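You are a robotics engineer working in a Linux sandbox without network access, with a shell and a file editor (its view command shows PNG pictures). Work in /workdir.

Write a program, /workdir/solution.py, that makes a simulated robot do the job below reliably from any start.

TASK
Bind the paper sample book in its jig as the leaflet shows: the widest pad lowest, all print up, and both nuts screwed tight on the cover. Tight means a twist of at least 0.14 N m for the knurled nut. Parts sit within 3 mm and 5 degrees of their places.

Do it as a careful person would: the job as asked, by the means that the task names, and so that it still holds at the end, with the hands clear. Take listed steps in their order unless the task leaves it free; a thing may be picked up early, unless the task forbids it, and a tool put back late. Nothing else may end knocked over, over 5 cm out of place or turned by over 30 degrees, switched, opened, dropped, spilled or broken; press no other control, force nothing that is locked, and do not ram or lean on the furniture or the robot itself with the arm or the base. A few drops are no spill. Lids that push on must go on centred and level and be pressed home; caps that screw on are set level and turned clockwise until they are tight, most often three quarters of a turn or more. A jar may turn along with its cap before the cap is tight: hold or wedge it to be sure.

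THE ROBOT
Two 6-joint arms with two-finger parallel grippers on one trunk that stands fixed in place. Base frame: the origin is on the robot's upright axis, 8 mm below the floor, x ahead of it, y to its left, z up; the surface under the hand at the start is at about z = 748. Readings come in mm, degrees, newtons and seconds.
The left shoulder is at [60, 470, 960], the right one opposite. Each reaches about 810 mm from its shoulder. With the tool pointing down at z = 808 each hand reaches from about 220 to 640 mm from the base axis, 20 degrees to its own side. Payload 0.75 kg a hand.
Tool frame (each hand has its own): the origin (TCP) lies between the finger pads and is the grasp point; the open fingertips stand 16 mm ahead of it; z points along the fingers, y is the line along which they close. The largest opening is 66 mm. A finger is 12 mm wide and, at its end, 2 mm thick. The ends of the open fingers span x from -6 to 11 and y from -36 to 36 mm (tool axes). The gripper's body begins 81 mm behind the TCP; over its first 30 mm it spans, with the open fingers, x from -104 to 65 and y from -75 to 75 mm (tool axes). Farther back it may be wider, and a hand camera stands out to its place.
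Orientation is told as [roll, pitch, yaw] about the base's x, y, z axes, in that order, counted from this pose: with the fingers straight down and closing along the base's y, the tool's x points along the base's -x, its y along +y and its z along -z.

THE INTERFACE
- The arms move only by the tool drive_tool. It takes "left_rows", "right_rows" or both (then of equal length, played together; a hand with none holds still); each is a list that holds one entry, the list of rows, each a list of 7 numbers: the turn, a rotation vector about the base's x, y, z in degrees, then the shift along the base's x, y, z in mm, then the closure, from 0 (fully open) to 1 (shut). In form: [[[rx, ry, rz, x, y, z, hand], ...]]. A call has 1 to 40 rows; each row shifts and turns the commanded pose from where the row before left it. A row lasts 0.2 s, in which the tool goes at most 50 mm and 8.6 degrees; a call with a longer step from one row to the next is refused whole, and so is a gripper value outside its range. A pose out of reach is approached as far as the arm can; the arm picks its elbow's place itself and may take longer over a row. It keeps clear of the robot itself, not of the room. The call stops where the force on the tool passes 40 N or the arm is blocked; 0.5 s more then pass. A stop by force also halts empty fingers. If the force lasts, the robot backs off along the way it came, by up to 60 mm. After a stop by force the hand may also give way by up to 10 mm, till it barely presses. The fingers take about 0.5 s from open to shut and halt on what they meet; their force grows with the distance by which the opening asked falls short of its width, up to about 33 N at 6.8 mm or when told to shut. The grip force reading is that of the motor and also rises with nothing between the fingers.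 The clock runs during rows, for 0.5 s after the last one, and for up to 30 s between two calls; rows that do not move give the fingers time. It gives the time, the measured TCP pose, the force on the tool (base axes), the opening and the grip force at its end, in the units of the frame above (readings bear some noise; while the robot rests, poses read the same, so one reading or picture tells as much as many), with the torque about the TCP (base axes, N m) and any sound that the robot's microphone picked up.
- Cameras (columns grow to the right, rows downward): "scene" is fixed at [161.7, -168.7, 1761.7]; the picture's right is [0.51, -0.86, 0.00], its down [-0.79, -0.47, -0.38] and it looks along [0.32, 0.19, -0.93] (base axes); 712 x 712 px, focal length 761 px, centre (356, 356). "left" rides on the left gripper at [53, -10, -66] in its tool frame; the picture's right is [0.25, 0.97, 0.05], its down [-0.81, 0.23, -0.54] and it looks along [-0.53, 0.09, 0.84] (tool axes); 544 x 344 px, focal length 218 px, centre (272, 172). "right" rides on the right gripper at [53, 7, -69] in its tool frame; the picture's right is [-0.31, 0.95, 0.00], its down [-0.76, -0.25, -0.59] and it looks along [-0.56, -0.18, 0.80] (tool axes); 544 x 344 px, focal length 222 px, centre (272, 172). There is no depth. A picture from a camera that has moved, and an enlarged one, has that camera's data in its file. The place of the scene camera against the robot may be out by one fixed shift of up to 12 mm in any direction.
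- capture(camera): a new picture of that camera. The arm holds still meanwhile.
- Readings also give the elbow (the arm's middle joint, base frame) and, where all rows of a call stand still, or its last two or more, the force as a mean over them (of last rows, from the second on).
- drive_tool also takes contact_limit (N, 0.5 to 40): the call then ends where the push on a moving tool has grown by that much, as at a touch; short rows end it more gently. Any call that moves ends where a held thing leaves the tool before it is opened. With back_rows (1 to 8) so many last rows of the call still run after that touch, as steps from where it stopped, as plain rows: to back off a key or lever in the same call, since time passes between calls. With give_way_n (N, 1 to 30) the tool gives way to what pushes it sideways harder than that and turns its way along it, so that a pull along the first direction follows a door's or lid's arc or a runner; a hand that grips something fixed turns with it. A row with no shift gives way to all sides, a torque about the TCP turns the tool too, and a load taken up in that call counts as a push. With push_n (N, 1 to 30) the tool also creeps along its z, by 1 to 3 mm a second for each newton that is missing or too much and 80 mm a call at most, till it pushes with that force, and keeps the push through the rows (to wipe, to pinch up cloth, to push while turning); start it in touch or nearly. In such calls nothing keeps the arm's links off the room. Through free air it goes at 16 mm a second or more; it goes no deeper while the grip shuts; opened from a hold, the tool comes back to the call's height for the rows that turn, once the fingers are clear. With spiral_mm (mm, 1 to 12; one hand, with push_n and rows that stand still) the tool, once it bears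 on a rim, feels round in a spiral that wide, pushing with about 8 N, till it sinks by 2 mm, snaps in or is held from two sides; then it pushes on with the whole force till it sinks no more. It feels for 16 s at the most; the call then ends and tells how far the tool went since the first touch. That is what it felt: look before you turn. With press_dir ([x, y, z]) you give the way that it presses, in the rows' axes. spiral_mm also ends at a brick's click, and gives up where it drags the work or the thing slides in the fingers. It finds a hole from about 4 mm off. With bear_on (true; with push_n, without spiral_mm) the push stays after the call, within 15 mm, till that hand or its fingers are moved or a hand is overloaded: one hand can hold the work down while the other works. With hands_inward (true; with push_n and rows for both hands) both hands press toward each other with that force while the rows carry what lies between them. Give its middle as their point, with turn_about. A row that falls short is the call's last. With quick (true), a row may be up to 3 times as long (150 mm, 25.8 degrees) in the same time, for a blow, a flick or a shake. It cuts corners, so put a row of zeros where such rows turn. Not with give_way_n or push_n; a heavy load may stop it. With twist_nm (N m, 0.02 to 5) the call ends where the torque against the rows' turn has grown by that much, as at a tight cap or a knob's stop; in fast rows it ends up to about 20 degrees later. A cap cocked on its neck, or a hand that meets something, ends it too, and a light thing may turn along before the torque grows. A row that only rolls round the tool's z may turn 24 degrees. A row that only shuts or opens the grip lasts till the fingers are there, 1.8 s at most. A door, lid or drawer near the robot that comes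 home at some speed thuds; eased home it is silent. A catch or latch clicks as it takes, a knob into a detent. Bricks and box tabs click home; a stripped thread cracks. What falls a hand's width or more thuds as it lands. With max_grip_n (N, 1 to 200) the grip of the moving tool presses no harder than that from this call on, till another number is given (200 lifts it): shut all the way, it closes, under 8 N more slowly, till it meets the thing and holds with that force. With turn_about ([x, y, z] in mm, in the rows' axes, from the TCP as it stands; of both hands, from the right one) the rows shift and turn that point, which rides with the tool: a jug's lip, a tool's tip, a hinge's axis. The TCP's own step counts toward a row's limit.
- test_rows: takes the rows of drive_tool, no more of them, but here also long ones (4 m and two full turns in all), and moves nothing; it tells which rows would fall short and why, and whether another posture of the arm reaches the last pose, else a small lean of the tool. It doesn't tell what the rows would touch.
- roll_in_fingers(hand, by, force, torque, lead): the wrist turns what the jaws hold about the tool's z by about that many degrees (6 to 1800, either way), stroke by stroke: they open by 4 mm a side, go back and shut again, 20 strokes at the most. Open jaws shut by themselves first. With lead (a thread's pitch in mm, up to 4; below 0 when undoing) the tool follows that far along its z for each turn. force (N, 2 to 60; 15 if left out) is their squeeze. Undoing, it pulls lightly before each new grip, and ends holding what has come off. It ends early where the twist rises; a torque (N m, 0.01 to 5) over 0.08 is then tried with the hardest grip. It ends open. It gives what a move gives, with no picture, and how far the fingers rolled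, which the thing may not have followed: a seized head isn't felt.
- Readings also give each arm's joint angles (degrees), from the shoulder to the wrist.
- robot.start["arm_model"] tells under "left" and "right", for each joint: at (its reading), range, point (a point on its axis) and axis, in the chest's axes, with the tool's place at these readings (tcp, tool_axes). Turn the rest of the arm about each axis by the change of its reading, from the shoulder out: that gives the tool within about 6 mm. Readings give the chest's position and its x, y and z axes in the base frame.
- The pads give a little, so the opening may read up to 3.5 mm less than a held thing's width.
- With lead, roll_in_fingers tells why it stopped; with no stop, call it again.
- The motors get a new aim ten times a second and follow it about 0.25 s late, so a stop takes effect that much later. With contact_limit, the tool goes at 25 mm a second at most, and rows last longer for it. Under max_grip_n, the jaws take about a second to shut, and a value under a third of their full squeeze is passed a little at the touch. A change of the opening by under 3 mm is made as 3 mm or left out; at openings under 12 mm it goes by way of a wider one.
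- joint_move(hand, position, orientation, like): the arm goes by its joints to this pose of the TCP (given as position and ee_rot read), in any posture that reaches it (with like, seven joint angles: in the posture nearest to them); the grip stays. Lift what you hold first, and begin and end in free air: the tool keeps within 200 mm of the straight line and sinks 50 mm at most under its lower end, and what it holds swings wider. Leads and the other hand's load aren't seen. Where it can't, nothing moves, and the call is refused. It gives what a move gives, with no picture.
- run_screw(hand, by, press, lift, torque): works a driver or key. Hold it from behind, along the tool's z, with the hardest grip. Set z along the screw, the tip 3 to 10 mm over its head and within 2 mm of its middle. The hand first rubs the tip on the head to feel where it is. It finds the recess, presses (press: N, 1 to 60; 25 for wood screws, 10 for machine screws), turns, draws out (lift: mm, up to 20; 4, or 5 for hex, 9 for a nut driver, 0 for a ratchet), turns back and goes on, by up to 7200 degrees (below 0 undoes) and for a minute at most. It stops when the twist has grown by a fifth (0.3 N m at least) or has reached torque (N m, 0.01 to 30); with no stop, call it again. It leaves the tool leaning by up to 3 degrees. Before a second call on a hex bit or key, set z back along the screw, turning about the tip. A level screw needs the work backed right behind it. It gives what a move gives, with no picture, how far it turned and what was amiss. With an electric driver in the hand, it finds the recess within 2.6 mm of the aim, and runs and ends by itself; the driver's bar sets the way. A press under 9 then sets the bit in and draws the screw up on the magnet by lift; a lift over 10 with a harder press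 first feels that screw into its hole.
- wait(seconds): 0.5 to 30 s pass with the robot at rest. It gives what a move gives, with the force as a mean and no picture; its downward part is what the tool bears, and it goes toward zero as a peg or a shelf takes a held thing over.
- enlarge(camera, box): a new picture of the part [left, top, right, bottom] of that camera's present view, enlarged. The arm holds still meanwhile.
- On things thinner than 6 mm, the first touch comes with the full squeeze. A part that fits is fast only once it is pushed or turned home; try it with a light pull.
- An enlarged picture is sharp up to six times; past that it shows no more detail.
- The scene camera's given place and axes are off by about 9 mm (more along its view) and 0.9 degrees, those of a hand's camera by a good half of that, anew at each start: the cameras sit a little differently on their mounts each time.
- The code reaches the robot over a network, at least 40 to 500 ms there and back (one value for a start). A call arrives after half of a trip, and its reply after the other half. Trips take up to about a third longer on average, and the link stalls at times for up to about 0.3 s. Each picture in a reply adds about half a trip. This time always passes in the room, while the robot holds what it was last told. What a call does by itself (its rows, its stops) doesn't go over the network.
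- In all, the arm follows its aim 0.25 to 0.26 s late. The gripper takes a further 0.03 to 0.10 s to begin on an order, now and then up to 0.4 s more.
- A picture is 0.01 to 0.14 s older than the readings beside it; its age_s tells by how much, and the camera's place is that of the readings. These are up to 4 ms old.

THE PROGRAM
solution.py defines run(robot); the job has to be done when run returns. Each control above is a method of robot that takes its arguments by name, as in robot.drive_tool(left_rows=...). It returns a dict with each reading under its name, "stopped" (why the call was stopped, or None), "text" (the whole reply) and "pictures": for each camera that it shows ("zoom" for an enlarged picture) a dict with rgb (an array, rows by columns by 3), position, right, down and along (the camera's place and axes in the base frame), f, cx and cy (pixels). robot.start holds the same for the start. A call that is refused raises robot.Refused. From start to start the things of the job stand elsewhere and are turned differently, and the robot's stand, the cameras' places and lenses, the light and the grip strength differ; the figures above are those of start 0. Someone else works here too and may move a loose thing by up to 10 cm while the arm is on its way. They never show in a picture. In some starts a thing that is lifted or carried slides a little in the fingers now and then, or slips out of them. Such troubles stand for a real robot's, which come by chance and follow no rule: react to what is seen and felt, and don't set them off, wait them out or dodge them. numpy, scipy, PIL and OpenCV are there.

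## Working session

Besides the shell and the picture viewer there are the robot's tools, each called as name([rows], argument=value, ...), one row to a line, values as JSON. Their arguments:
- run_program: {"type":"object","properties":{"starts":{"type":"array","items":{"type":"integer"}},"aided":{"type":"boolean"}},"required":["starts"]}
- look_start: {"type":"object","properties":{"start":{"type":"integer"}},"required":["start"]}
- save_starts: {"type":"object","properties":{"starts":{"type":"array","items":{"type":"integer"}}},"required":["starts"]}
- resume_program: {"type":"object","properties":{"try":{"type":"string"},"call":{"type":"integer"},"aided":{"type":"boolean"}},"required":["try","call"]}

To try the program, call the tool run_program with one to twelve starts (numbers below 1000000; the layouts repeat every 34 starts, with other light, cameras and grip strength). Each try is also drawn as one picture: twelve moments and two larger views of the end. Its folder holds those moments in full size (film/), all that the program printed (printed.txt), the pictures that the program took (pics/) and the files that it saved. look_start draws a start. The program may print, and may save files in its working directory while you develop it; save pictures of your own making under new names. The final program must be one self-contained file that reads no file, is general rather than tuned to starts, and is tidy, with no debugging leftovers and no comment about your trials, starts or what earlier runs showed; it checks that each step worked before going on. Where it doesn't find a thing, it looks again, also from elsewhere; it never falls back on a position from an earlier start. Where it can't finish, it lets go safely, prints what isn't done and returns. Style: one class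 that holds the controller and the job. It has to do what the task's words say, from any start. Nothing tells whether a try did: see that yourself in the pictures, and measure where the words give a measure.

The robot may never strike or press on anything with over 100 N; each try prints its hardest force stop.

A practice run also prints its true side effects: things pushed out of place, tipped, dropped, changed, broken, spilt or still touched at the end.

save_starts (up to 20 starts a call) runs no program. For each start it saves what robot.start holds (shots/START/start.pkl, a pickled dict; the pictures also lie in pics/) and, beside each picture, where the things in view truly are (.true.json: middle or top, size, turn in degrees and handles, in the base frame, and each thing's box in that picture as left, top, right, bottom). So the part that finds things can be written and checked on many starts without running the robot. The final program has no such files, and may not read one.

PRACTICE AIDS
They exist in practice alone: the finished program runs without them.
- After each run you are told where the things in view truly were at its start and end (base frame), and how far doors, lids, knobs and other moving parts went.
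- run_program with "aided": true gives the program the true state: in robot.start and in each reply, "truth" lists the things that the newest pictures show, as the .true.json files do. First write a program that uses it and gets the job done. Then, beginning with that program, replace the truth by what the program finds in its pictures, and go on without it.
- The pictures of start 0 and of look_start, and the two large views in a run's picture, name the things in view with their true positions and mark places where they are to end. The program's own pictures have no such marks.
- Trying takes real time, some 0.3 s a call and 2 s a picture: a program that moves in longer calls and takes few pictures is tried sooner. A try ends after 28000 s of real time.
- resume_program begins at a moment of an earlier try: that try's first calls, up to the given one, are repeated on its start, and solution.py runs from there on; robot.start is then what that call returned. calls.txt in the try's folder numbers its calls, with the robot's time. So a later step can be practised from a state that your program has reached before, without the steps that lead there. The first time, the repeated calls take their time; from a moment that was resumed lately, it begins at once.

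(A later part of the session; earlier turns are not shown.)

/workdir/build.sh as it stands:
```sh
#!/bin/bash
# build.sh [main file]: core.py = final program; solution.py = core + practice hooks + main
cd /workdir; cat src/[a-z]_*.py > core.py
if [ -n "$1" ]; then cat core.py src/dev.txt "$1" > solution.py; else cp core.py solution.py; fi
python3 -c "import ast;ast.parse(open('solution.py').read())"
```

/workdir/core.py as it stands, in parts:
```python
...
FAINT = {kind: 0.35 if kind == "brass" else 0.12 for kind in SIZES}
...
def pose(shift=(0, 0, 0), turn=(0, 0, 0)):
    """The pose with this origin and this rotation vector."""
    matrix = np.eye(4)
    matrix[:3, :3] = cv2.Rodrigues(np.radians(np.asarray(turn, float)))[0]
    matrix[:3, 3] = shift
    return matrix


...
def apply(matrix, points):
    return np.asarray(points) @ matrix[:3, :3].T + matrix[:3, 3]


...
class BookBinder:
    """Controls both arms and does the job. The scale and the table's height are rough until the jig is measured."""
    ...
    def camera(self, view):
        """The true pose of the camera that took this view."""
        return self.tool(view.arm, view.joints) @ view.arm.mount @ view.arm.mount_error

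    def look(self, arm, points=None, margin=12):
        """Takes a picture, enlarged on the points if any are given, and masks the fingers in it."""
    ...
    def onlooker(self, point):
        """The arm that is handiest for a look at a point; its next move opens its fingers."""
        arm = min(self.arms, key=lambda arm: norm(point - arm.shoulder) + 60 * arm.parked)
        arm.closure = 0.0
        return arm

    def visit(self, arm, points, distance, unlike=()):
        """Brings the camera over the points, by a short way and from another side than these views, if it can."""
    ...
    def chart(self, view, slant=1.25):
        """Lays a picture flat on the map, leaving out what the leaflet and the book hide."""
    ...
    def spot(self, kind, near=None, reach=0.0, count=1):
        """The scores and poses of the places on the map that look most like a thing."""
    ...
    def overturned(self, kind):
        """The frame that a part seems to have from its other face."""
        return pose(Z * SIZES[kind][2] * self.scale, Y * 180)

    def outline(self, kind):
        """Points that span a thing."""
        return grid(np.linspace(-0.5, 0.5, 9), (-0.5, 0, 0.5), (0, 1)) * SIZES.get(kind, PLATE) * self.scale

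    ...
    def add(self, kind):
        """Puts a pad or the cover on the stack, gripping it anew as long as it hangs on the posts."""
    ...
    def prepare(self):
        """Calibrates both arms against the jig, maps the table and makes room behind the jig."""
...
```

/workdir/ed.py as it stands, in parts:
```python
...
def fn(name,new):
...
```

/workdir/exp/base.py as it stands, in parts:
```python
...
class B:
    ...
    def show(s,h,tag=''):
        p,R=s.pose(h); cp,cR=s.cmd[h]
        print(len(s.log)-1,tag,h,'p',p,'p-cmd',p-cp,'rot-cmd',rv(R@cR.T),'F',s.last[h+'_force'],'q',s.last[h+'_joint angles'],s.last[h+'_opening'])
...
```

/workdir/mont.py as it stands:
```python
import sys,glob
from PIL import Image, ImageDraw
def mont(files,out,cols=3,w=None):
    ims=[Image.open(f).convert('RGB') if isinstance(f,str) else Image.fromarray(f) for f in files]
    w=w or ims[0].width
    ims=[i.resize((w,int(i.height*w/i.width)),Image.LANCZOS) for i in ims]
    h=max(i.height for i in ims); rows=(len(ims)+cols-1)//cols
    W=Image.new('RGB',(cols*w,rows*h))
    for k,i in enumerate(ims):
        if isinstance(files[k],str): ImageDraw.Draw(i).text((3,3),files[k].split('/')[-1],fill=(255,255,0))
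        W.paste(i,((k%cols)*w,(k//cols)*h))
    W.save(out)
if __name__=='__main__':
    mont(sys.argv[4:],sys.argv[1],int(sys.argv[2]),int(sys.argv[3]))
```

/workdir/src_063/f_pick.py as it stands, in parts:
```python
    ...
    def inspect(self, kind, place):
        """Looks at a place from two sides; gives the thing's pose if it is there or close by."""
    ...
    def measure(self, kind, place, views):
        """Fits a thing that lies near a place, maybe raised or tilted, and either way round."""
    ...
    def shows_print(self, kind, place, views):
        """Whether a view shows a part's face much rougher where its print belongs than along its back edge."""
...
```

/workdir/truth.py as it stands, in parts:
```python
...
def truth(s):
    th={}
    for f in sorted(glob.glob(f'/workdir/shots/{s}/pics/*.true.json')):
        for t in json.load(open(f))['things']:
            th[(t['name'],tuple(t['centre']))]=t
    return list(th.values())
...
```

```bash
cd /workdir && cat ed.py && python3 - <<'E'
from ed import *
fn('inspect','''    def inspect(self, kind, place):
        """Looks at a place; gives the thing's pose if it is there or close by."""
        arm, first = self.onlooker(place[:3, 3]), place
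        for _ in range(3):
            if not self.visit(arm, apply(place, self.outline(kind)), 250):
                break
            self.chart(self.look(arm))
            before, (here, around) = place, (self.spot(kind, place[:3, 3], reach)[0] for reach in (15, 130))
            score, place = around if here[0] < 0.7 * around[0] else here
            if score < FAINT[kind]:
                break
            found = self.examine(arm, kind, place) if norm(place[:3, 3] - before[:3, 3]) <= 30 else None
            if found is not None:
                return found
        # From some sides the blue pad has the table's own tint, and only its edges show.
        if kind == "blue" and self.visit(arm, apply(first, self.outline(kind)), 250):
            return self.examine(arm, kind, first)
        return None

    def examine(self, arm, kind, place):
        """Measures a thing from where the camera is and from another side; gives its pose, or None."""
        points = apply(place @ pose(6 * Z), self.outline(kind))
        views = [self.look(arm, points, 16)]
        self.visit(arm, points, 190, unlike=views)
        views.append(self.look(arm, points, 24))
        views = [(view, self.camera(view)) for view in views]
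        found = self.measure(kind, place, views)
        if found.share <= 0.6:
            return None
        blank = kind != "brass" and not self.shows_print(kind, found.pose, views)
        return found.pose @ self.overturned(kind) if blank else found.pose
''')
E
cat > exp/blue1.py <<'E'
def main(b):
    b.prepare()
    t=max((t for k,t in b.robot.truth.items() if k[0]=='sample pad'),key=lambda t:t['size'][1])
    place=pose((*t['centre'][:2],b.table),Z*t['yaw']); P(b,'TRUE blue',t['centre'],t['yaw'],t['size'])
    pts=apply(place@pose(6*Z),b.outline('blue')); arm=b.onlooker(place[:3,3]); W=[];V=[]
    for d in (250,250,250,190):
        if b.visit(arm,pts,d,unlike=W): W.append(b.look(arm)); V.append(b.look(arm,pts,24))
    pickle.dump(({k:v for k,v in b.__dict__.items() if k!='robot' and not callable(v)},place,W,V),open('blue.pkl','wb'))
    b.add('blue')
E
./build.sh exp/blue1.py; sed -n 14,52p src/f_pick.py
```

```text
import glob
def rep(old,new,n=1):
    hit=[f for f in glob.glob('/workdir/src/*') if old in open(f).read()]
    assert len(hit)==1 and (n is None or open(hit[0]).read().count(old)==n),(old,hit)
    s=open(hit[0]).read(); open(hit[0],'w').write(s.replace(old,new))
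def fn(name,new):
    "replace a whole method (with decorators) by new text"
    import re
    for f in glob.glob('/workdir/src/*.py'):
        s=open(f).read(); m=re.search(r'(    @\w+\n)?    def '+name+r'\(.*?\n(?=\n*(    @|    def |    # ----|def |\Z))',s,re.S) if False else None
        L=s.split('\n'); i=[k for k,l in enumerate(L) if l.startswith('    def '+name+'(')]
        if not i: continue
        a=i[0]; b=a+1
        if L[a-1].startswith('    @'): a-=1
        while b<len(L) and (L[b]=='' or L[b].startswith('     ')): b+=1
        tail=L[b:] or ['']
        open(f,'w').write('\n'.join(L[:a]+(new.strip('\n').split('\n')+[''] if new.strip() else [])+([''] if tail[0].startswith('def') else [])+tail)); return
    raise KeyError(name)
        raise RuntimeError(f"the {NAMES[kind]} was not found")

    def inspect(self, kind, place):
        """Looks at a place; gives the thing's pose if it is there or close by."""
        arm, first = self.onlooker(place[:3, 3]), place
        for _ in range(3):
            if not self.visit(arm, apply(place, self.outline(kind)), 250):
                break
            self.chart(self.look(arm))
            before, (here, around) = place, (self.spot(kind, place[:3, 3], reach)[0] for reach in (15, 130))
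            score, place = around if here[0] < 0.7 * around[0] else here
            if score < FAINT[kind]:
                break
            found = self.examine(arm, kind, place) if norm(place[:3, 3] - before[:3, 3]) <= 30 else None
            if found is not None:
                return found
        # From some sides the blue pad has the table's own tint, and only its edges show.
        if kind == "blue" and self.visit(arm, apply(first, self.outline(kind)), 250):
            return self.examine(arm, kind, first)
        return None

    def examine(self, arm, kind, place):
        """Measures a thing from where the camera is and from another side; gives its pose, or None."""
        points = apply(place @ pose(6 * Z), self.outline(kind))
        views = [self.look(arm, points, 16)]
        self.visit(arm, points, 190, unlike=views)
        views.append(self.look(arm, points, 24))
        views = [(view, self.camera(view)) for view in views]
        found = self.measure(kind, place, views)
        if found.share <= 0.6:
            return None
        blank = kind != "brass" and not self.shows_print(kind, found.pose, views)
        return found.pose @ self.overturned(kind) if blank else found.pose

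    def measure(self, kind, place, views):
        """Fits a thing that lies near a place, maybe raised or tilted, and either way round."""
        if kind == "brass":
            return self.measure_nut(place, views)
        lies = [(0, 0, 0), (12, 0, 0), (12, 0, 10), (12, 0, -10)]
```

run_program(starts=[524,349,23,13,519,528,64,28,506,526,56], aided=true)

```text
start 524: the program ran to its end; ended at 378 s after 194 calls; force stops 0; side effects: none; picture: runs/066_start524/film.png
truly, at the start (base frame, mm): sample pad middle [417.0, -177.0, 747.0], turned -138.0 degrees; sample pad middle [343.0, 295.0, 748.0], turned -31.0 degrees; sample pad middle [520.0, 397.0, 748.0], turned -134.0 degrees; sample pad middle [403.0, -43.0, 741.0], turned 13.0 degrees; front cover middle [561.0, 12.0, 733.0], turned 80.0 degrees; knurled nut middle [642.0, -197.0, 738.0], turned 154.0 degrees; knurled nut middle [593.0, -121.0, 738.0], turned 1.0 degrees; dinosaur skull middle [487.0, -593.0, 761.0], turned -51.0 degrees; horn piece middle [551.0, -671.0, 766.0], turned -51.0 degrees; neck frill middle [558.0, -585.0, 778.0], turned -51.0 degrees; small leg frame middle [605.0, -546.0, 793.0], turned -51.0 degrees; paper rest middle [436.0, 344.0, 737.0], turned -97.0 degrees; back board middle [473.0, 84.0, 766.0], turned -84.0 degrees; leg holder middle [582.0, -565.0, 740.0], turned -51.0 degrees; large leg frame middle [652.0, -508.0, 798.0], turned -51.0 degrees; leaflet middle [722.0, 119.0, 871.0], turned -83.0 degrees
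truly, at the end (base frame, mm): sample pad middle [474.0, 83.0, 748.0], turned -83.0 degrees; sample pad middle [343.0, 295.0, 748.0], turned -31.0 degrees; sample pad middle [520.0, 397.0, 748.0], turned -134.0 degrees; sample pad middle [403.0, -43.0, 741.0], turned 13.0 degrees; front cover middle [561.0, 12.0, 733.0], turned 80.0 degrees; knurled nut middle [642.0, -197.0, 738.0], turned 154.0 degrees; knurled nut middle [593.0, -121.0, 738.0], turned 1.0 degrees; back board middle [473.0, 83.0, 766.0], turned -84.0 degrees; leaflet middle [722.0, 119.0, 871.0], turned -83.0 degrees; paper rest middle [436.0, 344.0, 737.0], turned -97.0 degrees; paper rest middle [457.0, -208.0, 738.0], turned -52.0 degrees; dinosaur skull middle [487.0, -593.0, 761.0], turned -51.0 degrees; neck frill middle [558.0, -585.0, 778.0], turned -51.0 degrees; small leg frame middle [605.0, -546.0, 793.0], turned -51.0 degrees

start 349: the program ran to its end; ended at 953 s after 462 calls; force stops 0; side effects: none; picture: runs/066_start349/film.png
truly, at the start (base frame, mm): sample pad middle [676.0, -300.0, 741.0], turned 126.0 degrees; sample pad middle [542.0, 193.0, 750.0], turned -111.0 degrees; sample pad middle [322.0, 83.0, 741.0], turned 79.0 degrees; sample pad middle [407.0, -143.0, 753.0], turned 82.0 degrees; front cover middle [477.0, 368.0, 749.0], turned 47.0 degrees; knurled nut middle [540.0, -82.0, 742.0], turned 132.0 degrees; knurled nut middle [343.0, -125.0, 742.0], turned -158.0 degrees; paper rest middle [422.0, -214.0, 742.0], turned -72.0 degrees; back board middle [455.0, 34.0, 770.0], turned -87.0 degrees; paper rest middle [460.0, 313.0, 741.0], turned -122.0 degrees
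truly, at the end (base frame, mm): sample pad middle [676.0, -300.0, 741.0], turned 126.0 degrees; sample pad middle [542.0, 193.0, 750.0], turned -111.0 degrees; sample pad middle [322.0, 83.0, 741.0], turned 79.0 degrees; sample pad middle [407.0, -143.0, 753.0], turned 82.0 degrees; front cover middle [477.0, 368.0, 749.0], turned 47.0 degrees; knurled nut middle [540.0, -82.0, 742.0], turned 132.0 degrees; knurled nut middle [343.0, -125.0, 742.0], turned -158.0 degrees; paper rest middle [422.0, -214.0, 742.0], turned -72.0 degrees; back board middle [455.0, 34.0, 770.0], turned -87.0 degrees; rocket fin middle [288.0, 687.0, 766.0], turned -87.0 degrees; rocket fin middle [234.0, 684.0, 766.0], turned -87.0 degrees; rocket fin middle [342.0, 690.0, 766.0], turned -87.0 degrees; rocket fin middle [180.0, 681.0, 766.0], turned -87.0 degrees; fin holder middle [261.0, 685.0, 742.0], turned -87.0 degrees; dinosaur skull middle [397.0, -587.0, 764.0], turned -85.0 degrees; leaflet middle [708.0, 48.0, 869.0], turned -87.0 degrees
EXC RuntimeError('the blue pad was not found')

start 23: the program ran to its end; ended at 331 s after 164 calls; force stops 0; side effects: none; picture: runs/066_start23/film.png
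truly, at the start (base frame, mm): sample pad middle [371.0, -169.0, 752.0], turned 3.0 degrees; sample pad middle [332.0, 324.0, 760.0], turned 126.0 degrees; sample pad middle [353.0, 51.0, 749.0], turned -51.0 degrees; sample pad middle [556.0, -152.0, 749.0], turned -109.0 degrees; front cover middle [412.0, 392.0, 757.0], turned 129.0 degrees; knurled nut middle [319.0, -18.0, 751.0], turned -114.0 degrees; knurled nut middle [585.0, 135.0, 751.0], turned -121.0 degrees; paper rest middle [422.0, 334.0, 750.0], turned -71.0 degrees; back board middle [468.0, 37.0, 778.0], turned -87.0 degrees; paper rest middle [412.0, -195.0, 750.0], turned -91.0 degrees
truly, at the end (base frame, mm): sample pad middle [467.0, 37.0, 761.0], turned -87.0 degrees; sample pad middle [332.0, 324.0, 760.0], turned 126.0 degrees; sample pad middle [353.0, 51.0, 749.0], turned -51.0 degrees; sample pad middle [556.0, -152.0, 749.0], turned -109.0 degrees; front cover middle [412.0, 392.0, 757.0], turned 129.0 degrees; knurled nut middle [319.0, -18.0, 751.0], turned -114.0 degrees; knurled nut middle [585.0, 135.0, 751.0], turned -121.0 degrees; back board middle [467.0, 37.0, 778.0], turned -87.0 degrees; paper rest middle [413.0, -195.0, 750.0], turned -91.0 degrees; leaflet middle [721.0, 51.0, 887.0], turned -87.0 degrees; paper rest middle [422.0, 334.0, 750.0], turned -71.0 degrees

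start 13: the program ran to its end; ended at 336 s after 166 calls; force stops 0; side effects: none; picture: runs/066_start13/film.png
truly, at the start (base frame, mm): sample pad middle [355.0, -236.0, 762.0], turned -85.0 degrees; sample pad middle [368.0, 280.0, 758.0], turned 43.0 degrees; sample pad middle [669.0, 313.0, 757.0], turned -158.0 degrees; sample pad middle [651.0, -362.0, 750.0], turned -14.0 degrees; front cover middle [359.0, 52.0, 748.0], turned -60.0 degrees; knurled nut middle [428.0, -376.0, 752.0], turned -9.0 degrees; knurled nut middle [344.0, -137.0, 752.0], turned 38.0 degrees; paper rest middle [399.0, -253.0, 751.0], turned -93.0 degrees; back board middle [474.0, -12.0, 780.0], turned -93.0 degrees; paper rest middle [527.0, 269.0, 752.0], turned -89.0 degrees; leaflet middle [714.0, -65.0, 882.0], turned -91.0 degrees
truly, at the end (base frame, mm): sample pad middle [475.0, -11.0, 763.0], turned -93.0 degrees; sample pad middle [368.0, 280.0, 758.0], turned 43.0 degrees; sample pad middle [669.0, 313.0, 757.0], turned -158.0 degrees; sample pad middle [651.0, -362.0, 750.0], turned -14.0 degrees; front cover middle [359.0, 52.0, 748.0], turned -60.0 degrees; knurled nut middle [428.0, -376.0, 752.0], turned -9.0 degrees; knurled nut middle [344.0, -137.0, 752.0], turned 38.0 degrees; back board middle [475.0, -11.0, 780.0], turned -93.0 degrees; leaflet middle [714.0, -65.0, 882.0], turned -91.0 degrees; paper rest middle [399.0, -253.0, 751.0], turned -93.0 degrees; paper rest middle [527.0, 269.0, 752.0], turned -89.0 degrees; fin holder middle [337.0, 708.0, 751.0], turned -134.0 degrees; rocket fin middle [284.0, 759.0, 773.0], turned -134.0 degrees

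start 519: the program ran to its end; ended at 393 s after 189 calls; force stops 0; side effects: none; picture: runs/066_start519/film.png
truly, at the start (base frame, mm): sample pad middle [676.0, -300.0, 741.0], turned 126.0 degrees; sample pad middle [542.0, 193.0, 750.0], turned -111.0 degrees; sample pad middle [322.0, 83.0, 741.0], turned 79.0 degrees; sample pad middle [407.0, -143.0, 753.0], turned 82.0 degrees; front cover middle [477.0, 368.0, 749.0], turned 47.0 degrees; knurled nut middle [540.0, -82.0, 742.0], turned 132.0 degrees; knurled nut middle [343.0, -125.0, 742.0], turned -158.0 degrees; horn piece middle [405.0, -683.0, 769.0], turned -85.0 degrees; neck frill middle [457.0, -619.0, 780.0], turned -85.0 degrees; dinosaur skull middle [397.0, -587.0, 764.0], turned -85.0 degrees; small leg frame middle [515.0, -614.0, 794.0], turned -85.0 degrees; large leg frame middle [573.0, -609.0, 800.0], turned -85.0 degrees; leg holder middle [486.0, -616.0, 743.0], turned -85.0 degrees; back board middle [455.0, 34.0, 770.0], turned -87.0 degrees; paper rest middle [460.0, 313.0, 741.0], turned -122.0 degrees
truly, at the end (base frame, mm): sample pad middle [455.0, 35.0, 752.0], turned -87.0 degrees; sample pad middle [542.0, 193.0, 750.0], turned -111.0 degrees; sample pad middle [322.0, 83.0, 741.0], turned 79.0 degrees; sample pad middle [407.0, -143.0, 753.0], turned 82.0 degrees; front cover middle [477.0, 368.0, 749.0], turned 47.0 degrees; knurled nut middle [540.0, -82.0, 742.0], turned 132.0 degrees; knurled nut middle [343.0, -125.0, 742.0], turned -158.0 degrees; back board middle [455.0, 35.0, 770.0], turned -87.0 degrees; paper rest middle [422.0, -214.0, 742.0], turned -72.0 degrees; leaflet middle [708.0, 48.0, 869.0], turned -87.0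 degrees; paper rest middle [460.0, 313.0, 741.0], turned -122.0 degrees

start 528: the program ran to its end; ended at 411 s after 208 calls; force stops 0; side effects: none; picture: runs/066_start528/film.png
truly, at the start (base frame, mm): sample pad middle [474.0, -384.0, 759.0], turned 102.0 degrees; sample pad middle [362.0, -41.0, 765.0], turned -79.0 degrees; sample pad middle [407.0, 337.0, 763.0], turned 51.0 degrees; sample pad middle [320.0, -231.0, 753.0], turned 59.0 degrees; front cover middle [449.0, 184.0, 761.0], turned 62.0 degrees; knurled nut middle [340.0, -80.0, 755.0], turned -155.0 degrees; knurled nut middle [390.0, -46.0, 755.0], turned -108.0 degrees; paper rest middle [464.0, 243.0, 754.0], turned -106.0 degrees; back board middle [463.0, -39.0, 783.0], turned -95.0 degrees; paper rest middle [422.0, -315.0, 754.0], turned -129.0 degrees; leaflet middle [716.0, -65.0, 882.0], turned -96.0 degrees
truly, at the end (base frame, mm): sample pad middle [464.0, -38.0, 765.0], turned -95.0 degrees; sample pad middle [362.0, -41.0, 765.0], turned -79.0 degrees; sample pad middle [407.0, 337.0, 763.0], turned 51.0 degrees; sample pad middle [320.0, -231.0, 753.0], turned 59.0 degrees; front cover middle [449.0, 184.0, 761.0], turned 62.0 degrees; knurled nut middle [340.0, -80.0, 755.0], turned -155.0 degrees; knurled nut middle [390.0, -46.0, 755.0], turned -108.0 degrees; back board middle [463.0, -38.0, 783.0], turned -95.0 degrees; leaflet middle [716.0, -65.0, 882.0], turned -96.0 degrees; paper rest middle [421.0, -315.0, 754.0], turned -130.0 degrees; paper rest middle [464.0, 243.0, 754.0], turned -106.0 degrees; rocket fin middle [334.0, 654.0, 776.0], turned -111.0 degrees; rocket fin middle [380.0, 636.0, 776.0], turned -111.0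 degrees; rocket fin middle [288.0, 673.0, 776.0], turned -111.0 degrees; fin holder middle [311.0, 663.0, 754.0], turned -111.0 degrees; rocket fin middle [241.0, 691.0, 776.0], turned -111.0 degrees
A move of the right arm fell short: stopped in row 6 (right hand): the held thing left the tool; the commanded pose is now the measured one.

start 64: the program ran to its end; ended at 394 s after 202 calls; force stops 0; side effects: none; picture: runs/066_start64/film.png
truly, at the start (base frame, mm): sample pad middle [408.0, -199.0, 757.0], turned -147.0 degrees; sample pad middle [438.0, 207.0, 754.0], turned 118.0 degrees; sample pad middle [589.0, 273.0, 747.0], turned -8.0 degrees; sample pad middle [694.0, -337.0, 745.0], turned -27.0 degrees; front cover middle [430.0, -21.0, 742.0], turned 108.0 degrees; knurled nut middle [605.0, -70.0, 746.0], turned 167.0 degrees; knurled nut middle [540.0, -182.0, 746.0], turned -30.0 degrees; paper rest middle [515.0, 268.0, 745.0], turned -100.0 degrees; back board middle [542.0, -24.0, 774.0], turned -96.0 degrees; paper rest middle [431.0, -272.0, 746.0], turned -105.0 degrees
truly, at the end (base frame, mm): sample pad middle [543.0, -24.0, 757.0], turned -96.0 degrees; sample pad middle [438.0, 207.0, 754.0], turned 118.0 degrees; sample pad middle [589.0, 273.0, 747.0], turned -8.0 degrees; sample pad middle [694.0, -337.0, 745.0], turned -27.0 degrees; front cover middle [430.0, -21.0, 742.0], turned 108.0 degrees; knurled nut middle [464.0, -296.0, 746.0], turned -160.0 degrees; knurled nut middle [540.0, -182.0, 746.0], turned -30.0 degrees; back board middle [542.0, -24.0, 774.0], turned -96.0 degrees; paper rest middle [431.0, -272.0, 746.0], turned -105.0 degrees; leaflet middle [798.0, -42.0, 869.0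], turned -94.0 degrees; paper rest middle [515.0, 268.0, 745.0], turned -100.0 degrees; rocket fin middle [495.0, 632.0, 769.0], turned -125.0 degrees; fin holder middle [430.0, 677.0, 746.0], turned -125.0 degrees

start 28: the program ran to its end; ended at 400 s after 212 calls; force stops 0; side effects: none; picture: runs/066_start28/film.png
truly, at the start (base frame, mm): sample pad middle [385.0, -240.0, 758.0], turned 124.0 degrees; sample pad middle [348.0, -34.0, 746.0], turned -75.0 degrees; sample pad middle [318.0, 158.0, 756.0], turned -87.0 degrees; sample pad middle [584.0, -380.0, 746.0], turned -89.0 degrees; front cover middle [491.0, 221.0, 756.0], turned -38.0 degrees; knurled nut middle [714.0, -249.0, 748.0], turned 166.0 degrees; knurled nut middle [575.0, 2.0, 748.0], turned 125.0 degrees; paper rest middle [444.0, 247.0, 748.0], turned -88.0 degrees; back board middle [469.0, 15.0, 776.0], turned -89.0 degrees; paper rest middle [431.0, -234.0, 747.0], turned -87.0 degrees; leaflet middle [723.0, 22.0, 879.0], turned -90.0 degrees
truly, at the end (base frame, mm): sample pad middle [468.0, 15.0, 758.0], turned -89.0 degrees; sample pad middle [348.0, -34.0, 746.0], turned -75.0 degrees; sample pad middle [318.0, 158.0, 756.0], turned -87.0 degrees; sample pad middle [584.0, -380.0, 746.0], turned -89.0 degrees; front cover middle [491.0, 221.0, 756.0], turned -38.0 degrees; knurled nut middle [714.0, -249.0, 748.0], turned 166.0 degrees; knurled nut middle [463.0, 371.0, 748.0], turned 48.0 degrees; back board middle [469.0, 15.0, 776.0], turned -89.0 degrees; paper rest middle [444.0, 247.0, 748.0], turned -88.0 degrees; paper rest middle [431.0, -235.0, 747.0], turned -86.0 degrees; leaflet middle [723.0, 22.0, 879.0], turned -90.0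 degrees; rocket fin middle [257.0, 668.0, 768.0], turned -64.0 degrees; rocket fin middle [301.0, 689.0, 768.0], turned -64.0 degrees; rocket fin middle [345.0, 710.0, 768.0], turned -64.0 degrees; fin holder middle [323.0, 699.0, 747.0], turned -64.0 degrees; rocket fin middle [389.0, 731.0, 768.0], turned -64.0 degrees

start 506: the program ran to its end; ended at 472 s after 249 calls; force stops 0; side effects: none; picture: runs/066_start506/film.png
truly, at the start (base frame, mm): sample pad middle [408.0, -199.0, 757.0], turned -147.0 degrees; sample pad middle [438.0, 207.0, 754.0], turned 118.0 degrees; sample pad middle [589.0, 273.0, 747.0], turned -8.0 degrees; sample pad middle [694.0, -337.0, 745.0], turned -27.0 degrees; front cover middle [430.0, -21.0, 742.0], turned 108.0 degrees; knurled nut middle [605.0, -70.0, 746.0], turned 167.0 degrees; knurled nut middle [540.0, -182.0, 746.0], turned -30.0 degrees; paper rest middle [431.0, -272.0, 746.0], turned -105.0 degrees; back board middle [542.0, -24.0, 774.0], turned -96.0 degrees; paper rest middle [515.0, 268.0, 745.0], turned -100.0 degrees
truly, at the end (base frame, mm): sample pad middle [543.0, -24.0, 756.0], turned -96.0 degrees; sample pad middle [438.0, 207.0, 754.0], turned 118.0 degrees; sample pad middle [589.0, 273.0, 747.0], turned -8.0 degrees; sample pad middle [694.0, -337.0, 745.0], turned -27.0 degrees; front cover middle [430.0, -21.0, 742.0], turned 108.0 degrees; knurled nut middle [481.0, -297.0, 746.0], turned 32.0 degrees; knurled nut middle [540.0, -182.0, 746.0], turned -30.0 degrees; back board middle [542.0, -25.0, 774.0], turned -95.0 degrees; leaflet middle [798.0, -42.0, 869.0], turned -94.0 degrees; paper rest middle [432.0, -272.0, 746.0], turned -105.0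 degrees; paper rest middle [515.0, 268.0, 745.0], turned -100.0 degrees

start 526: the program ran to its end; ended at 389 s after 211 calls; force stops 0; side effects: none; picture: runs/066_start526/film.png
truly, at the start (base frame, mm): sample pad middle [616.0, -315.0, 743.0], turned 116.0 degrees; sample pad middle [361.0, 104.0, 751.0], turned 108.0 degrees; sample pad middle [556.0, 311.0, 750.0], turned -67.0 degrees; sample pad middle [376.0, -82.0, 743.0], turned 131.0 degrees; front cover middle [455.0, 267.0, 750.0], turned -62.0 degrees; knurled nut middle [590.0, -55.0, 745.0], turned -92.0 degrees; knurled nut middle [525.0, -354.0, 745.0], turned 124.0 degrees; paper rest middle [423.0, 219.0, 744.0], turned -81.0 degrees; paper rest middle [446.0, -250.0, 744.0], turned -85.0 degrees; back board middle [491.0, -1.0, 774.0], turned -85.0 degrees
truly, at the end (base frame, mm): sample pad middle [491.0, 0.0, 755.0], turned -85.0 degrees; sample pad middle [361.0, 104.0, 751.0], turned 108.0 degrees; sample pad middle [556.0, 311.0, 750.0], turned -67.0 degrees; sample pad middle [376.0, -82.0, 743.0], turned 131.0 degrees; front cover middle [455.0, 267.0, 750.0], turned -62.0 degrees; knurled nut middle [401.0, -253.0, 745.0], turned 124.0 degrees; knurled nut middle [525.0, -354.0, 745.0], turned 124.0 degrees; back board middle [491.0, 0.0, 774.0], turned -85.0 degrees; paper rest middle [423.0, 219.0, 744.0], turned -81.0 degrees; leaflet middle [743.0, 20.0, 873.0], turned -85.0 degrees; paper rest middle [446.0, -250.0, 744.0], turned -85.0 degrees; rocket fin middle [288.0, 656.0, 765.0], turned -87.0 degrees; rocket fin middle [239.0, 653.0, 765.0], turned -87.0 degrees; fin holder middle [214.0, 652.0, 744.0], turned -87.0 degrees

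start 56: the program ran to its end; ended at 261 s after 131 calls; force stops 0; side effects: sb blue is still touched; picture: runs/066_start56/film.png
truly, at the start (base frame, mm): sample pad middle [564.0, -291.0, 759.0], turned -41.0 degrees; sample pad middle [356.0, 352.0, 760.0], turned 79.0 degrees; sample pad middle [546.0, 277.0, 760.0], turned -104.0 degrees; sample pad middle [331.0, -37.0, 747.0], turned 99.0 degrees; front cover middle [458.0, 302.0, 754.0], turned -88.0 degrees; knurled nut middle [327.0, 151.0, 749.0], turned 125.0 degrees; knurled nut middle [382.0, -59.0, 749.0], turned -41.0 degrees; back board middle [454.0, 59.0, 776.0], turned -94.0 degrees; paper rest middle [526.0, -199.0, 749.0], turned -126.0 degrees; paper rest middle [459.0, 327.0, 749.0], turned -113.0 degrees
truly, at the end (base frame, mm): sample pad middle [399.0, -6.0, 949.0], turned 180.0 degrees; sample pad middle [356.0, 352.0, 760.0], turned 79.0 degrees; sample pad middle [546.0, 277.0, 760.0], turned -104.0 degrees; sample pad middle [331.0, -37.0, 747.0], turned 99.0 degrees; front cover middle [458.0, 302.0, 754.0], turned -88.0 degrees; knurled nut middle [327.0, 151.0, 749.0], turned 125.0 degrees; knurled nut middle [382.0, -59.0, 749.0], turned -41.0 degrees; back board middle [454.0, 59.0, 776.0], turned -94.0 degrees; paper rest middle [526.0, -199.0, 749.0], turned -126.0 degrees; leaflet middle [719.0, 123.0, 871.0], turned -94.0 degrees; paper rest middle [459.0, 327.0, 749.0], turned -113.0 degrees
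EXC RuntimeError('there is no place for the blue pad')
```

```bash
cd /workdir && python3 summ.py 066; grep -v "holes" runs/066_start56/log.txt | cut -c1-220 | tail -50
```

```text
13 | bl r20 e18 s19 [166 335s] end
23 | bl r25 e16 s19 [164 330s] end
28 | br l35 MISS@92 | br l22 ASIDE@119 | bl r30 e17 s19 [212 399s] end
56 ASIDE@131     raise RuntimeError(f"there is no place for the {NAMES[ki RuntimeError: there is no place for the blue pad [131 261s] end
64 | br r40 ASIDE@108 | bl r-15 e17 s20 [202 392s] end
349     raise RuntimeError(f"the {NAMES[kind]} was not found") RuntimeError: the blue pad was not found [462 952s] end
506 | br r40 ASIDE@114 | bl r10* | bl r30 MISS@183 | bl r30 e16 s20 [249 471s] end
519 | bl l-35 DRAWN@122 | bl r20 e17 s20 [189 391s] end
524 | bl r10* | bl l5 e14 s23 [194 376s] end
526 | br r35 ASIDE@107 | bl r25 e16 s30 [211 388s] end
528 | bl r5 !!124 MISS@127 | bl r5 e19 s0 e12 s22 [208 409s] end
    left 8 off [ 0.12  0.02 -0.07 -0.39  1.35  1.83] base [-0.03  0.1   0.33  0.01  0.19  0.  ] mount [-0.13  0.17 -0.13  0.08  0.07  0.01] rms [0.1  0.17 0.34 0.21 0.14 0.04]
    right 8 off [-0.36  0.17 -0.18  1.43  0.57  1.41] base [ 0.03 -0.1  -0.33  0.04 -0.   -0.  ] mount [ 0.11  0.4   0.5  -0.04 -0.16 -0.05] rms [0.08 0.13 0.12 0.18 0.1  0.03]
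[87 196s] TRUE blue [564.0, -291.0, 759.0] -41.0 [149.0, 52.0, 9.0]
[104 221s]   fit 19 measure share 0.80 hits 157 moved [ 2.72  2.17  7.22 16.42  0.11 -1.53]
[104 221s]   fit 20 measure share 0.80 hits 157 moved [ 2.72  2.17 -4.77 16.42  0.12 -1.53]
[104 221s]   fit 21 measure share 0.81 hits 158 moved [ 3.5   2.19 -4.17 16.53 -9.78 -0.1 ]
[104 221s]   fit 22 measure share 0.80 hits 157 moved [ 1.85  2.17 -5.18 16.25 10.03 -2.96]
[104 221s]   fit 24 measure share 0.72 hits 198 moved [ 0.04 -0.05  0.21  0.11  0.05  0.03]
[107 225s]   fit 25 grip share 0.85 hits 68 moved [-1.7   2.22 -2.99 -5.14  0.61  0.33]
[109 227s]   fit 26 grip share 0.76 hits 56 moved [ 0.85 -1.67  2.87 -0.34 -0.01 -0.  ]
[118 238s]   fit 27 measure_held share 0.67 hits 42 moved [ 0.07  0.91  1.04 -0.62  0.32 -0.19]
[118 238s]   fit 28 measure_held share 0.85 hits 53 moved [ 0.48 -0.14  4.03 -5.73 -0.11 -0.43]
[118 238s] PICK blue True 51.7 [ 1.61 -0.11  0.22 -6.09  0.24 -0.08]
[120 244s]   fit 29 measure_held share 0.89 hits 54 moved [ 0.27 -0.25  0.44 -0.33 -0.09  0.01]
[120 244s]   fit 30 measure_held share 0.89 hits 54 moved [ 0.27 -0.25  0.44 -0.32 -0.09  0.01]
[120 244s] HANDING blue right
[123 252s]   fit 31 hand_over share 0.91 hits 125 moved [ 0.29  0.22 -0.61 -0.12 -0.59 -0.25]
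[125 253s]   fit 32 hand_over share 0.93 hits 128 moved [-0.23 -0.22  0.75 -0.37  0.58 -0.02]
[131 261s]   fit 33 measure_held share 0.90 hits 112 moved [0.01 0.59 0.1  0.2  0.03 0.11]
[131 261s]   fit 34 measure_held share 0.90 hits 112 moved [0.01 0.59 0.1  0.2  0.03 0.11]
[131 261s] HANDED True [-0.9   0.41  0.11  0.19  0.35  0.08]
[131 261s] ASIDE blue
Traceback (most recent call last):
  File "solution.py", line 1812, in run
    try: main(b)
         ~~~~^^^
  File "solution.py", line 1880, in main
    b.add('blue')
    ~~~~~^^^^^^^^
  File "solution.py", line 1823, in g
    r=f(b,*a,**k)
  File "solution.py", line 1571, in add
    found = self.put_on(kind) if found is None else found
            ~~~~~~~~~~~^^^^^^
  File "solution.py", line 1526, in put_on
    arm, seat = self.fetch(kind, self.seat(kind, post), place)
                ~~~~~~~~~~^^^^^^^^^^^^^^^^^^^^^^^^^^^^^^^^^^^^
  File "solution.py", line 1343, in fetch
    place = self.turn_over(kind, place @ self.overturned(kind))
  File "solution.py", line 1823, in g
    r=f(b,*a,**k)
  File "solution.py", line 1335, in turn_over
    return self.set_aside(arm)
           ~~~~~~~~~~~~~~^^^^^
  File "solution.py", line 1823, in g
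    r=f(b,*a,**k)
  File "solution.py", line 1282, in set_aside
    raise RuntimeError(f"there is no place for the {NAMES[kind]}")
RuntimeError: there is no place for the blue pad
[131 261s] end cpu 16
```

```bash
cd /workdir && grep -v "holes" runs/066_start349/log.txt | cut -c1-200 | head -40; ls runs/066_start349/*.png runs/066_start56/*.png
```

```text
[87 205s] survey; leaflet (array([610.04,  34.  , 734.01,   0.  ,   0.  , -87.84]), np.float64(416.2942714012182))
    blue [(0.31, [292.0, -210.0]), (0.24, [570.0, 122.0])]
    green [(0.72, [550.0, 182.0]), (0.29, [584.0, 260.0])]
    yellow [(0.82, [324.0, 78.0]), (0.31, [308.0, -6.0])]
    pink [(0.96, [406.0, -152.0]), (0.37, [420.0, -68.0])]
    dark [(0.72, [484.0, 360.0]), (0.61, [446.0, 26.0])]
    brass [(0.85, [342.0, -130.0]), (0.84, [538.0, -90.0]), (0.41, [398.0, 416.0]), (0.38, [478.0, -138.0])]
[87 205s] jig [455.    27.45 741.72   0.     0.   -87.8 ] len 154.14 table 734.0
    left 8 off [ 0.33  0.19 -0.2   1.49 -1.39  2.24] base [-0.02 -0.13  0.25 -0.01  0.1  -0.  ] mount [-0.15  0.85  0.02  0.31  0.07  0.01] rms [0.09 0.11 0.23 0.35 0.12 0.03]
    right 8 off [-0.07 -0.11  0.43 -2.29  2.17 -0.78] base [ 0.02  0.13 -0.25 -0.01  0.17  0.  ] mount [-0.16  0.6  -0.64  0.01  0.02  0.01] rms [0.2  0.18 0.27 0.36 0.09 0.06]
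[87 205s] TRUE blue [676.0, -300.0, 741.0] 126.0 [154.0, 54.0, 10.0]
[169 380s] survey; leaflet (array([610.04,  34.  , 734.01,   0.  ,   0.  , -87.84]), np.float64(416.2942714012182))
    blue [(0.26, [492.0, 254.0]), (0.23, [376.0, -50.0])]
    green [(0.8, [550.0, 186.0]), (0.29, [516.0, 108.0])]
    yellow [(0.79, [324.0, 78.0]), (0.31, [308.0, -6.0])]
    pink [(0.96, [406.0, -152.0]), (0.37, [420.0, -68.0])]
    dark [(0.68, [486.0, 360.0]), (0.63, [446.0, 28.0])]
    brass [(0.83, [538.0, -90.0]), (0.82, [342.0, -130.0]), (0.4, [396.0, 418.0]), (0.39, [476.0, -138.0])]
[295 626s] survey; leaflet (array([610.04,  34.  , 734.01,   0.  ,   0.  , -87.84]), np.float64(416.2942714012182))
    blue [(0.29, [600.0, 330.0]), (0.28, [278.0, 166.0])]
    green [(0.79, [546.0, 180.0]), (0.3, [572.0, 262.0])]
    yellow [(0.84, [324.0, 78.0]), (0.29, [308.0, -6.0])]
    pink [(0.95, [408.0, -150.0]), (0.37, [394.0, -234.0])]
    dark [(0.7, [478.0, 360.0]), (0.6, [448.0, 24.0])]
    brass [(0.8, [538.0, -90.0]), (0.72, [342.0, -130.0]), (0.38, [474.0, -142.0]), (0.36, [514.0, -258.0])]
Traceback (most recent call last):
  File "solution.py", line 1812, in run
    try: main(b)
         ~~~~^^^
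  File "solution.py", line 1880, in main
    b.add('blue')
    ~~~~~^^^^^^^^
  File "solution.py", line 1823, in g
    r=f(b,*a,**k)
  File "solution.py", line 1571, in add
    found = self.put_on(kind) if found is None else found
            ~~~~~~~~~~~^^^^^^
  File "solution.py", line 1526, in put_on
    arm, seat = self.fetch(kind, self.seat(kind, post), place)
                ~~~~~~~~~~^^^^^^^^^^^^^^^^^^^^^^^^^^^^^^^^^^^^
runs/066_start349/film.png
runs/066_start349/map0087.png
runs/066_start349/map0169.png
runs/066_start349/map0295.png
runs/066_start56/film.png
runs/066_start56/map0087.png
```

```bash
cd /workdir && ls runs/066_start56/pics/*.png | tail -18 | xargs -n1 basename | tr '\n' ' '; R=runs/066_start56/pics; python3 mont.py pics/a.png 3 520 $R/102_zoom.png $R/104_zoom.png $R/107_zoom.png $R/120_zoom.png $R/125_zoom.png runs/066_start56/map0087.png
```

```text
111_right.png 112_zoom.png 115_right.png 116_zoom.png 118_right.png 119_zoom.png 122_right.png 123_zoom.png 125_right.png 126_zoom.png 128_zoom.png 132_zoom.png 134_zoom.png 144_zoom.png 146_zoom.png 150_zoom.png 152_zoom.png 158_zoom.png Traceback (most recent call last):
  File "/workdir/mont.py", line 14, in <module>
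    mont(sys.argv[4:],sys.argv[1],int(sys.argv[2]),int(sys.argv[3]))
    ~~~~^^^^^^^^^^^^^^^^^^^^^^^^^^^^^^^^^^^^^^^^^^^^^^^^^^^^^^^^^^^^
  File "/workdir/mont.py", line 4, in mont
    ims=[Image.open(f).convert('RGB') if isinstance(f,str) else Image.fromarray(f) for f in files]
         ~~~~~~~~~~^^^
    fp = builtins.open(filename, "rb")
FileNotFoundError: [Errno 2] No such file or directory: 'runs/066_start56/pics/102_zoom.png'
```

View /workdir/pics/a.png

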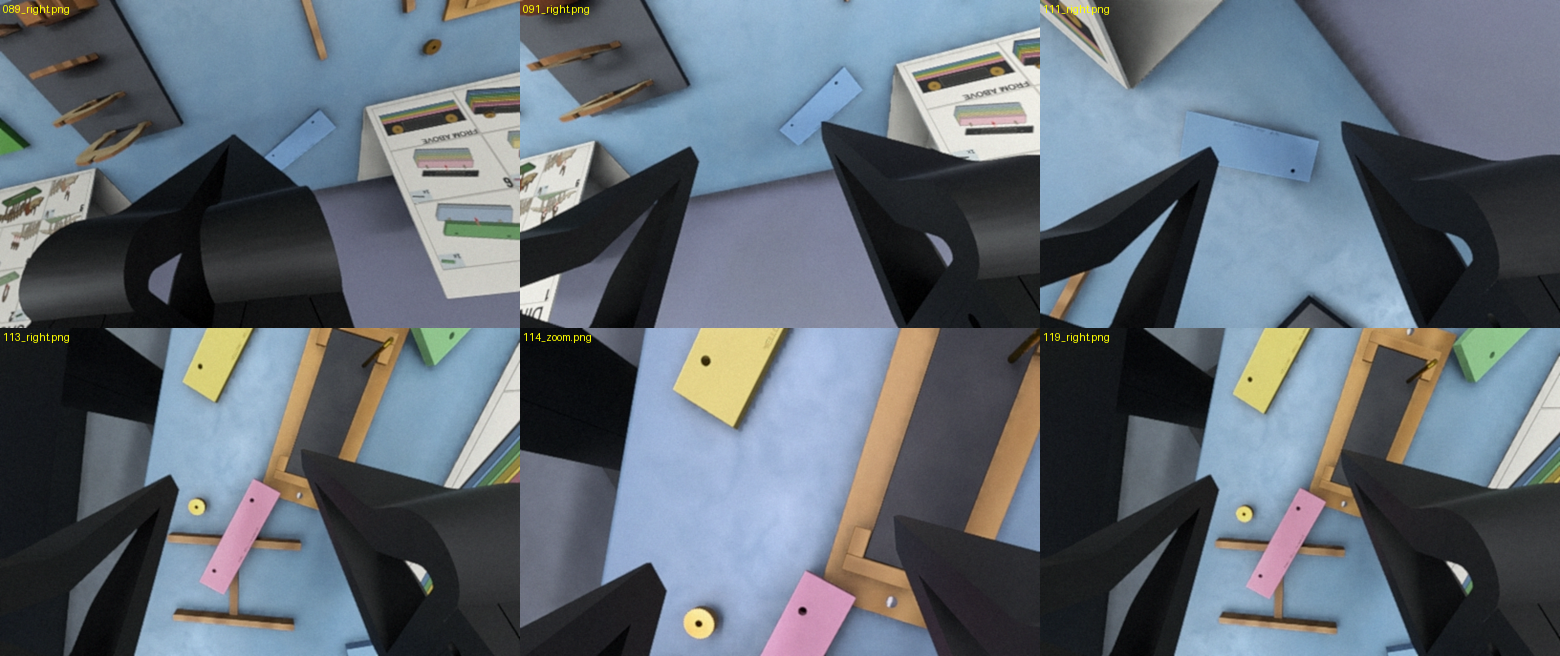

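View /workdir/runs/066_start349/map0087.png

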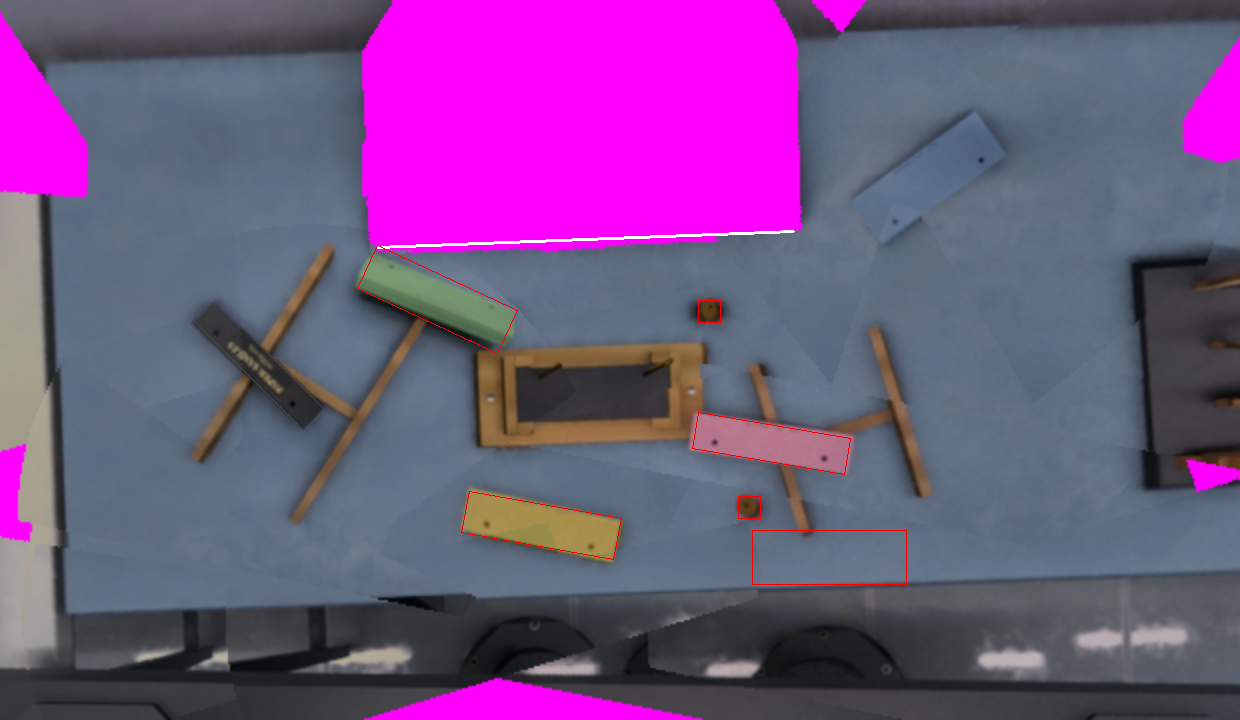

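```bash
cd /workdir && cat > exp/bl2.py <<'E'
import sys,glob,pickle; sys.path.insert(0,'/workdir')
from core import *
np.set_printoptions(precision=2,suppress=True,linewidth=200)
def load(d):
    st,place,W,V=pickle.load(open(d+'/blue.pkl','rb')); b=BookBinder.__new__(BookBinder); b.__dict__.update(st); return b,place,W,V
if __name__=='__main__':
  out={}
  for d in sorted(glob.glob('/workdir/runs/066_*')):
    b,place,W,V=load(d); vs=[(v,b.camera(v)) for v in V]
    f=b.measure('blue',place,vs[:1]+vs[-1:]); out[d]=f.pose
    sh=[b.measure('blue',place,[vs[i],vs[-1]]).share for i in range(1,len(vs)-1)]
    loc=np.abs((b.cells-f.pose[:2,3])@place[:2,:2])-np.array([80,28])*b.scale; o=loc.max(2); ins=o<-3; rim=(o>3)&(o<10)
    def con(): return np.median(b.map[ins&(b.map[...,0]<8)],0)-np.median(b.map[rim&(b.map[...,0]<8)],0)
    r=[np.median(b.map[ins],0),con()]
    for w in W[:3]: b.chart(w); r.append(con())
    print(d[-8:],'cast',b.cast[:2],'in',r[0],'con',*r[1:],'share',np.array([f.share]+sh),'print',[int(b.shows_print('blue',f.pose,[v])) for v in vs])
  pickle.dump(out,open('/workdir/exp/bluepose.pkl','wb'))
E
python3 exp/bl2.py; R=runs/066_start56/pics; python3 mont.py pics/a.png 3 520 $R/126_zoom.png $R/128_zoom.png $R/132_zoom.png $R/146_zoom.png $R/152_zoom.png runs/066_start56/map0087.png
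```

```text
_start13 cast [0.   0.06] in [-0.1  -0.11  0.27] con [-0.13 -0.16  0.44] [-0.13 -0.16  0.39] [-0.12 -0.15  0.27] [-0.12 -0.15  0.39] share [0.99 0.99 0.97] print [1, 1, 1, 1]
_start23 cast [ 0.01 -0.03] in [-0.06 -0.14  0.33] con [-0.08 -0.15  0.45] [-0.08 -0.17  0.33] [-0.04 -0.09  0.39] [-0.07 -0.14  0.42] share [0.91 0.87 0.9 ] print [1, 1, 1, 1]
_start28 cast [0.03 0.05] in [-0.01 -0.06  0.36] con [-0.02 -0.07  0.48] [-0.03 -0.09  0.45] [-0.01 -0.05  0.48] [-0.02 -0.07  0.43] share [0.99 0.99 0.98] print [1, 1, 1, 1]
start349 cast [0.07 0.04] in [-0.05 -0.08  0.01] con [-0.06 -0.1   0.11] [-0.06 -0.09  0.07] [-0.05 -0.09  0.1 ] [-0.01 -0.05  0.15] share [0.88 0.95 0.93] print [1, 1, 1, 1]
start506 cast [ 0.03 -0.03] in [-0.05 -0.12  0.06] con [-0.03 -0.09  0.16] [-0.06 -0.15  0.17] [-0.04 -0.12  0.12] [-0.03 -0.12  0.29] share [0.95 0.96 0.99] print [1, 1, 1, 1]
start519 cast [0.   0.06] in [-0.08 -0.05  0.12] con [-0.1  -0.06  0.19] [-0.1  -0.04  0.16] [-0.09 -0.06  0.17] [-0.06 -0.01  0.26] share [0.93 0.84 0.93] print [1, 1, 1, 1]
start524 cast [ 0.01 -0.07] in [-0.08 -0.1   0.18] con [-0.09 -0.1   0.35] [-0.11 -0.12  0.26] [-0.08 -0.08  0.14] [-0.1  -0.13  0.21] share [0.94 0.95 0.94] print [1, 1, 1, 1]
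start526 cast [ 0.09 -0.02] in [0.05 0.01 0.13] con [0.07 0.02 0.22] [ 0.05 -0.11  0.25] [ 0.02 -0.16  0.18] [ 0.01 -0.15  0.13] share [1.   0.99 1.  ] print [1, 1, 1, 1]
start528 cast [ 0.01 -0.  ] in [-0.05 -0.05  0.13] con [-0.07 -0.05  0.22] [-0.07 -0.05  0.27] [-0.08 -0.07  0.24] [-0.1  -0.09  0.22] share [0.94 0.94 0.95] print [1, 1, 1, 1]
_start56 cast [ 0.02 -0.03] in [-0.2  -0.21  0.28] con [-0.21 -0.22  0.36] [-0.23 -0.24  0.29] [-0.21 -0.21  0.36] [-0.2  -0.2   0.34] share [0.67 0.73 0.7 ] print [0, 1, 0, 0]
_start64 cast [0.05 0.05] in [-0.03 -0.07  0.15] con [-0.04 -0.08  0.37] [-0.06 -0.11  0.22] [-0.02 -0.06  0.16] [-0.02 -0.05  0.21] share [0.99 0.97 0.94] print [1, 1, 1, 1]
```

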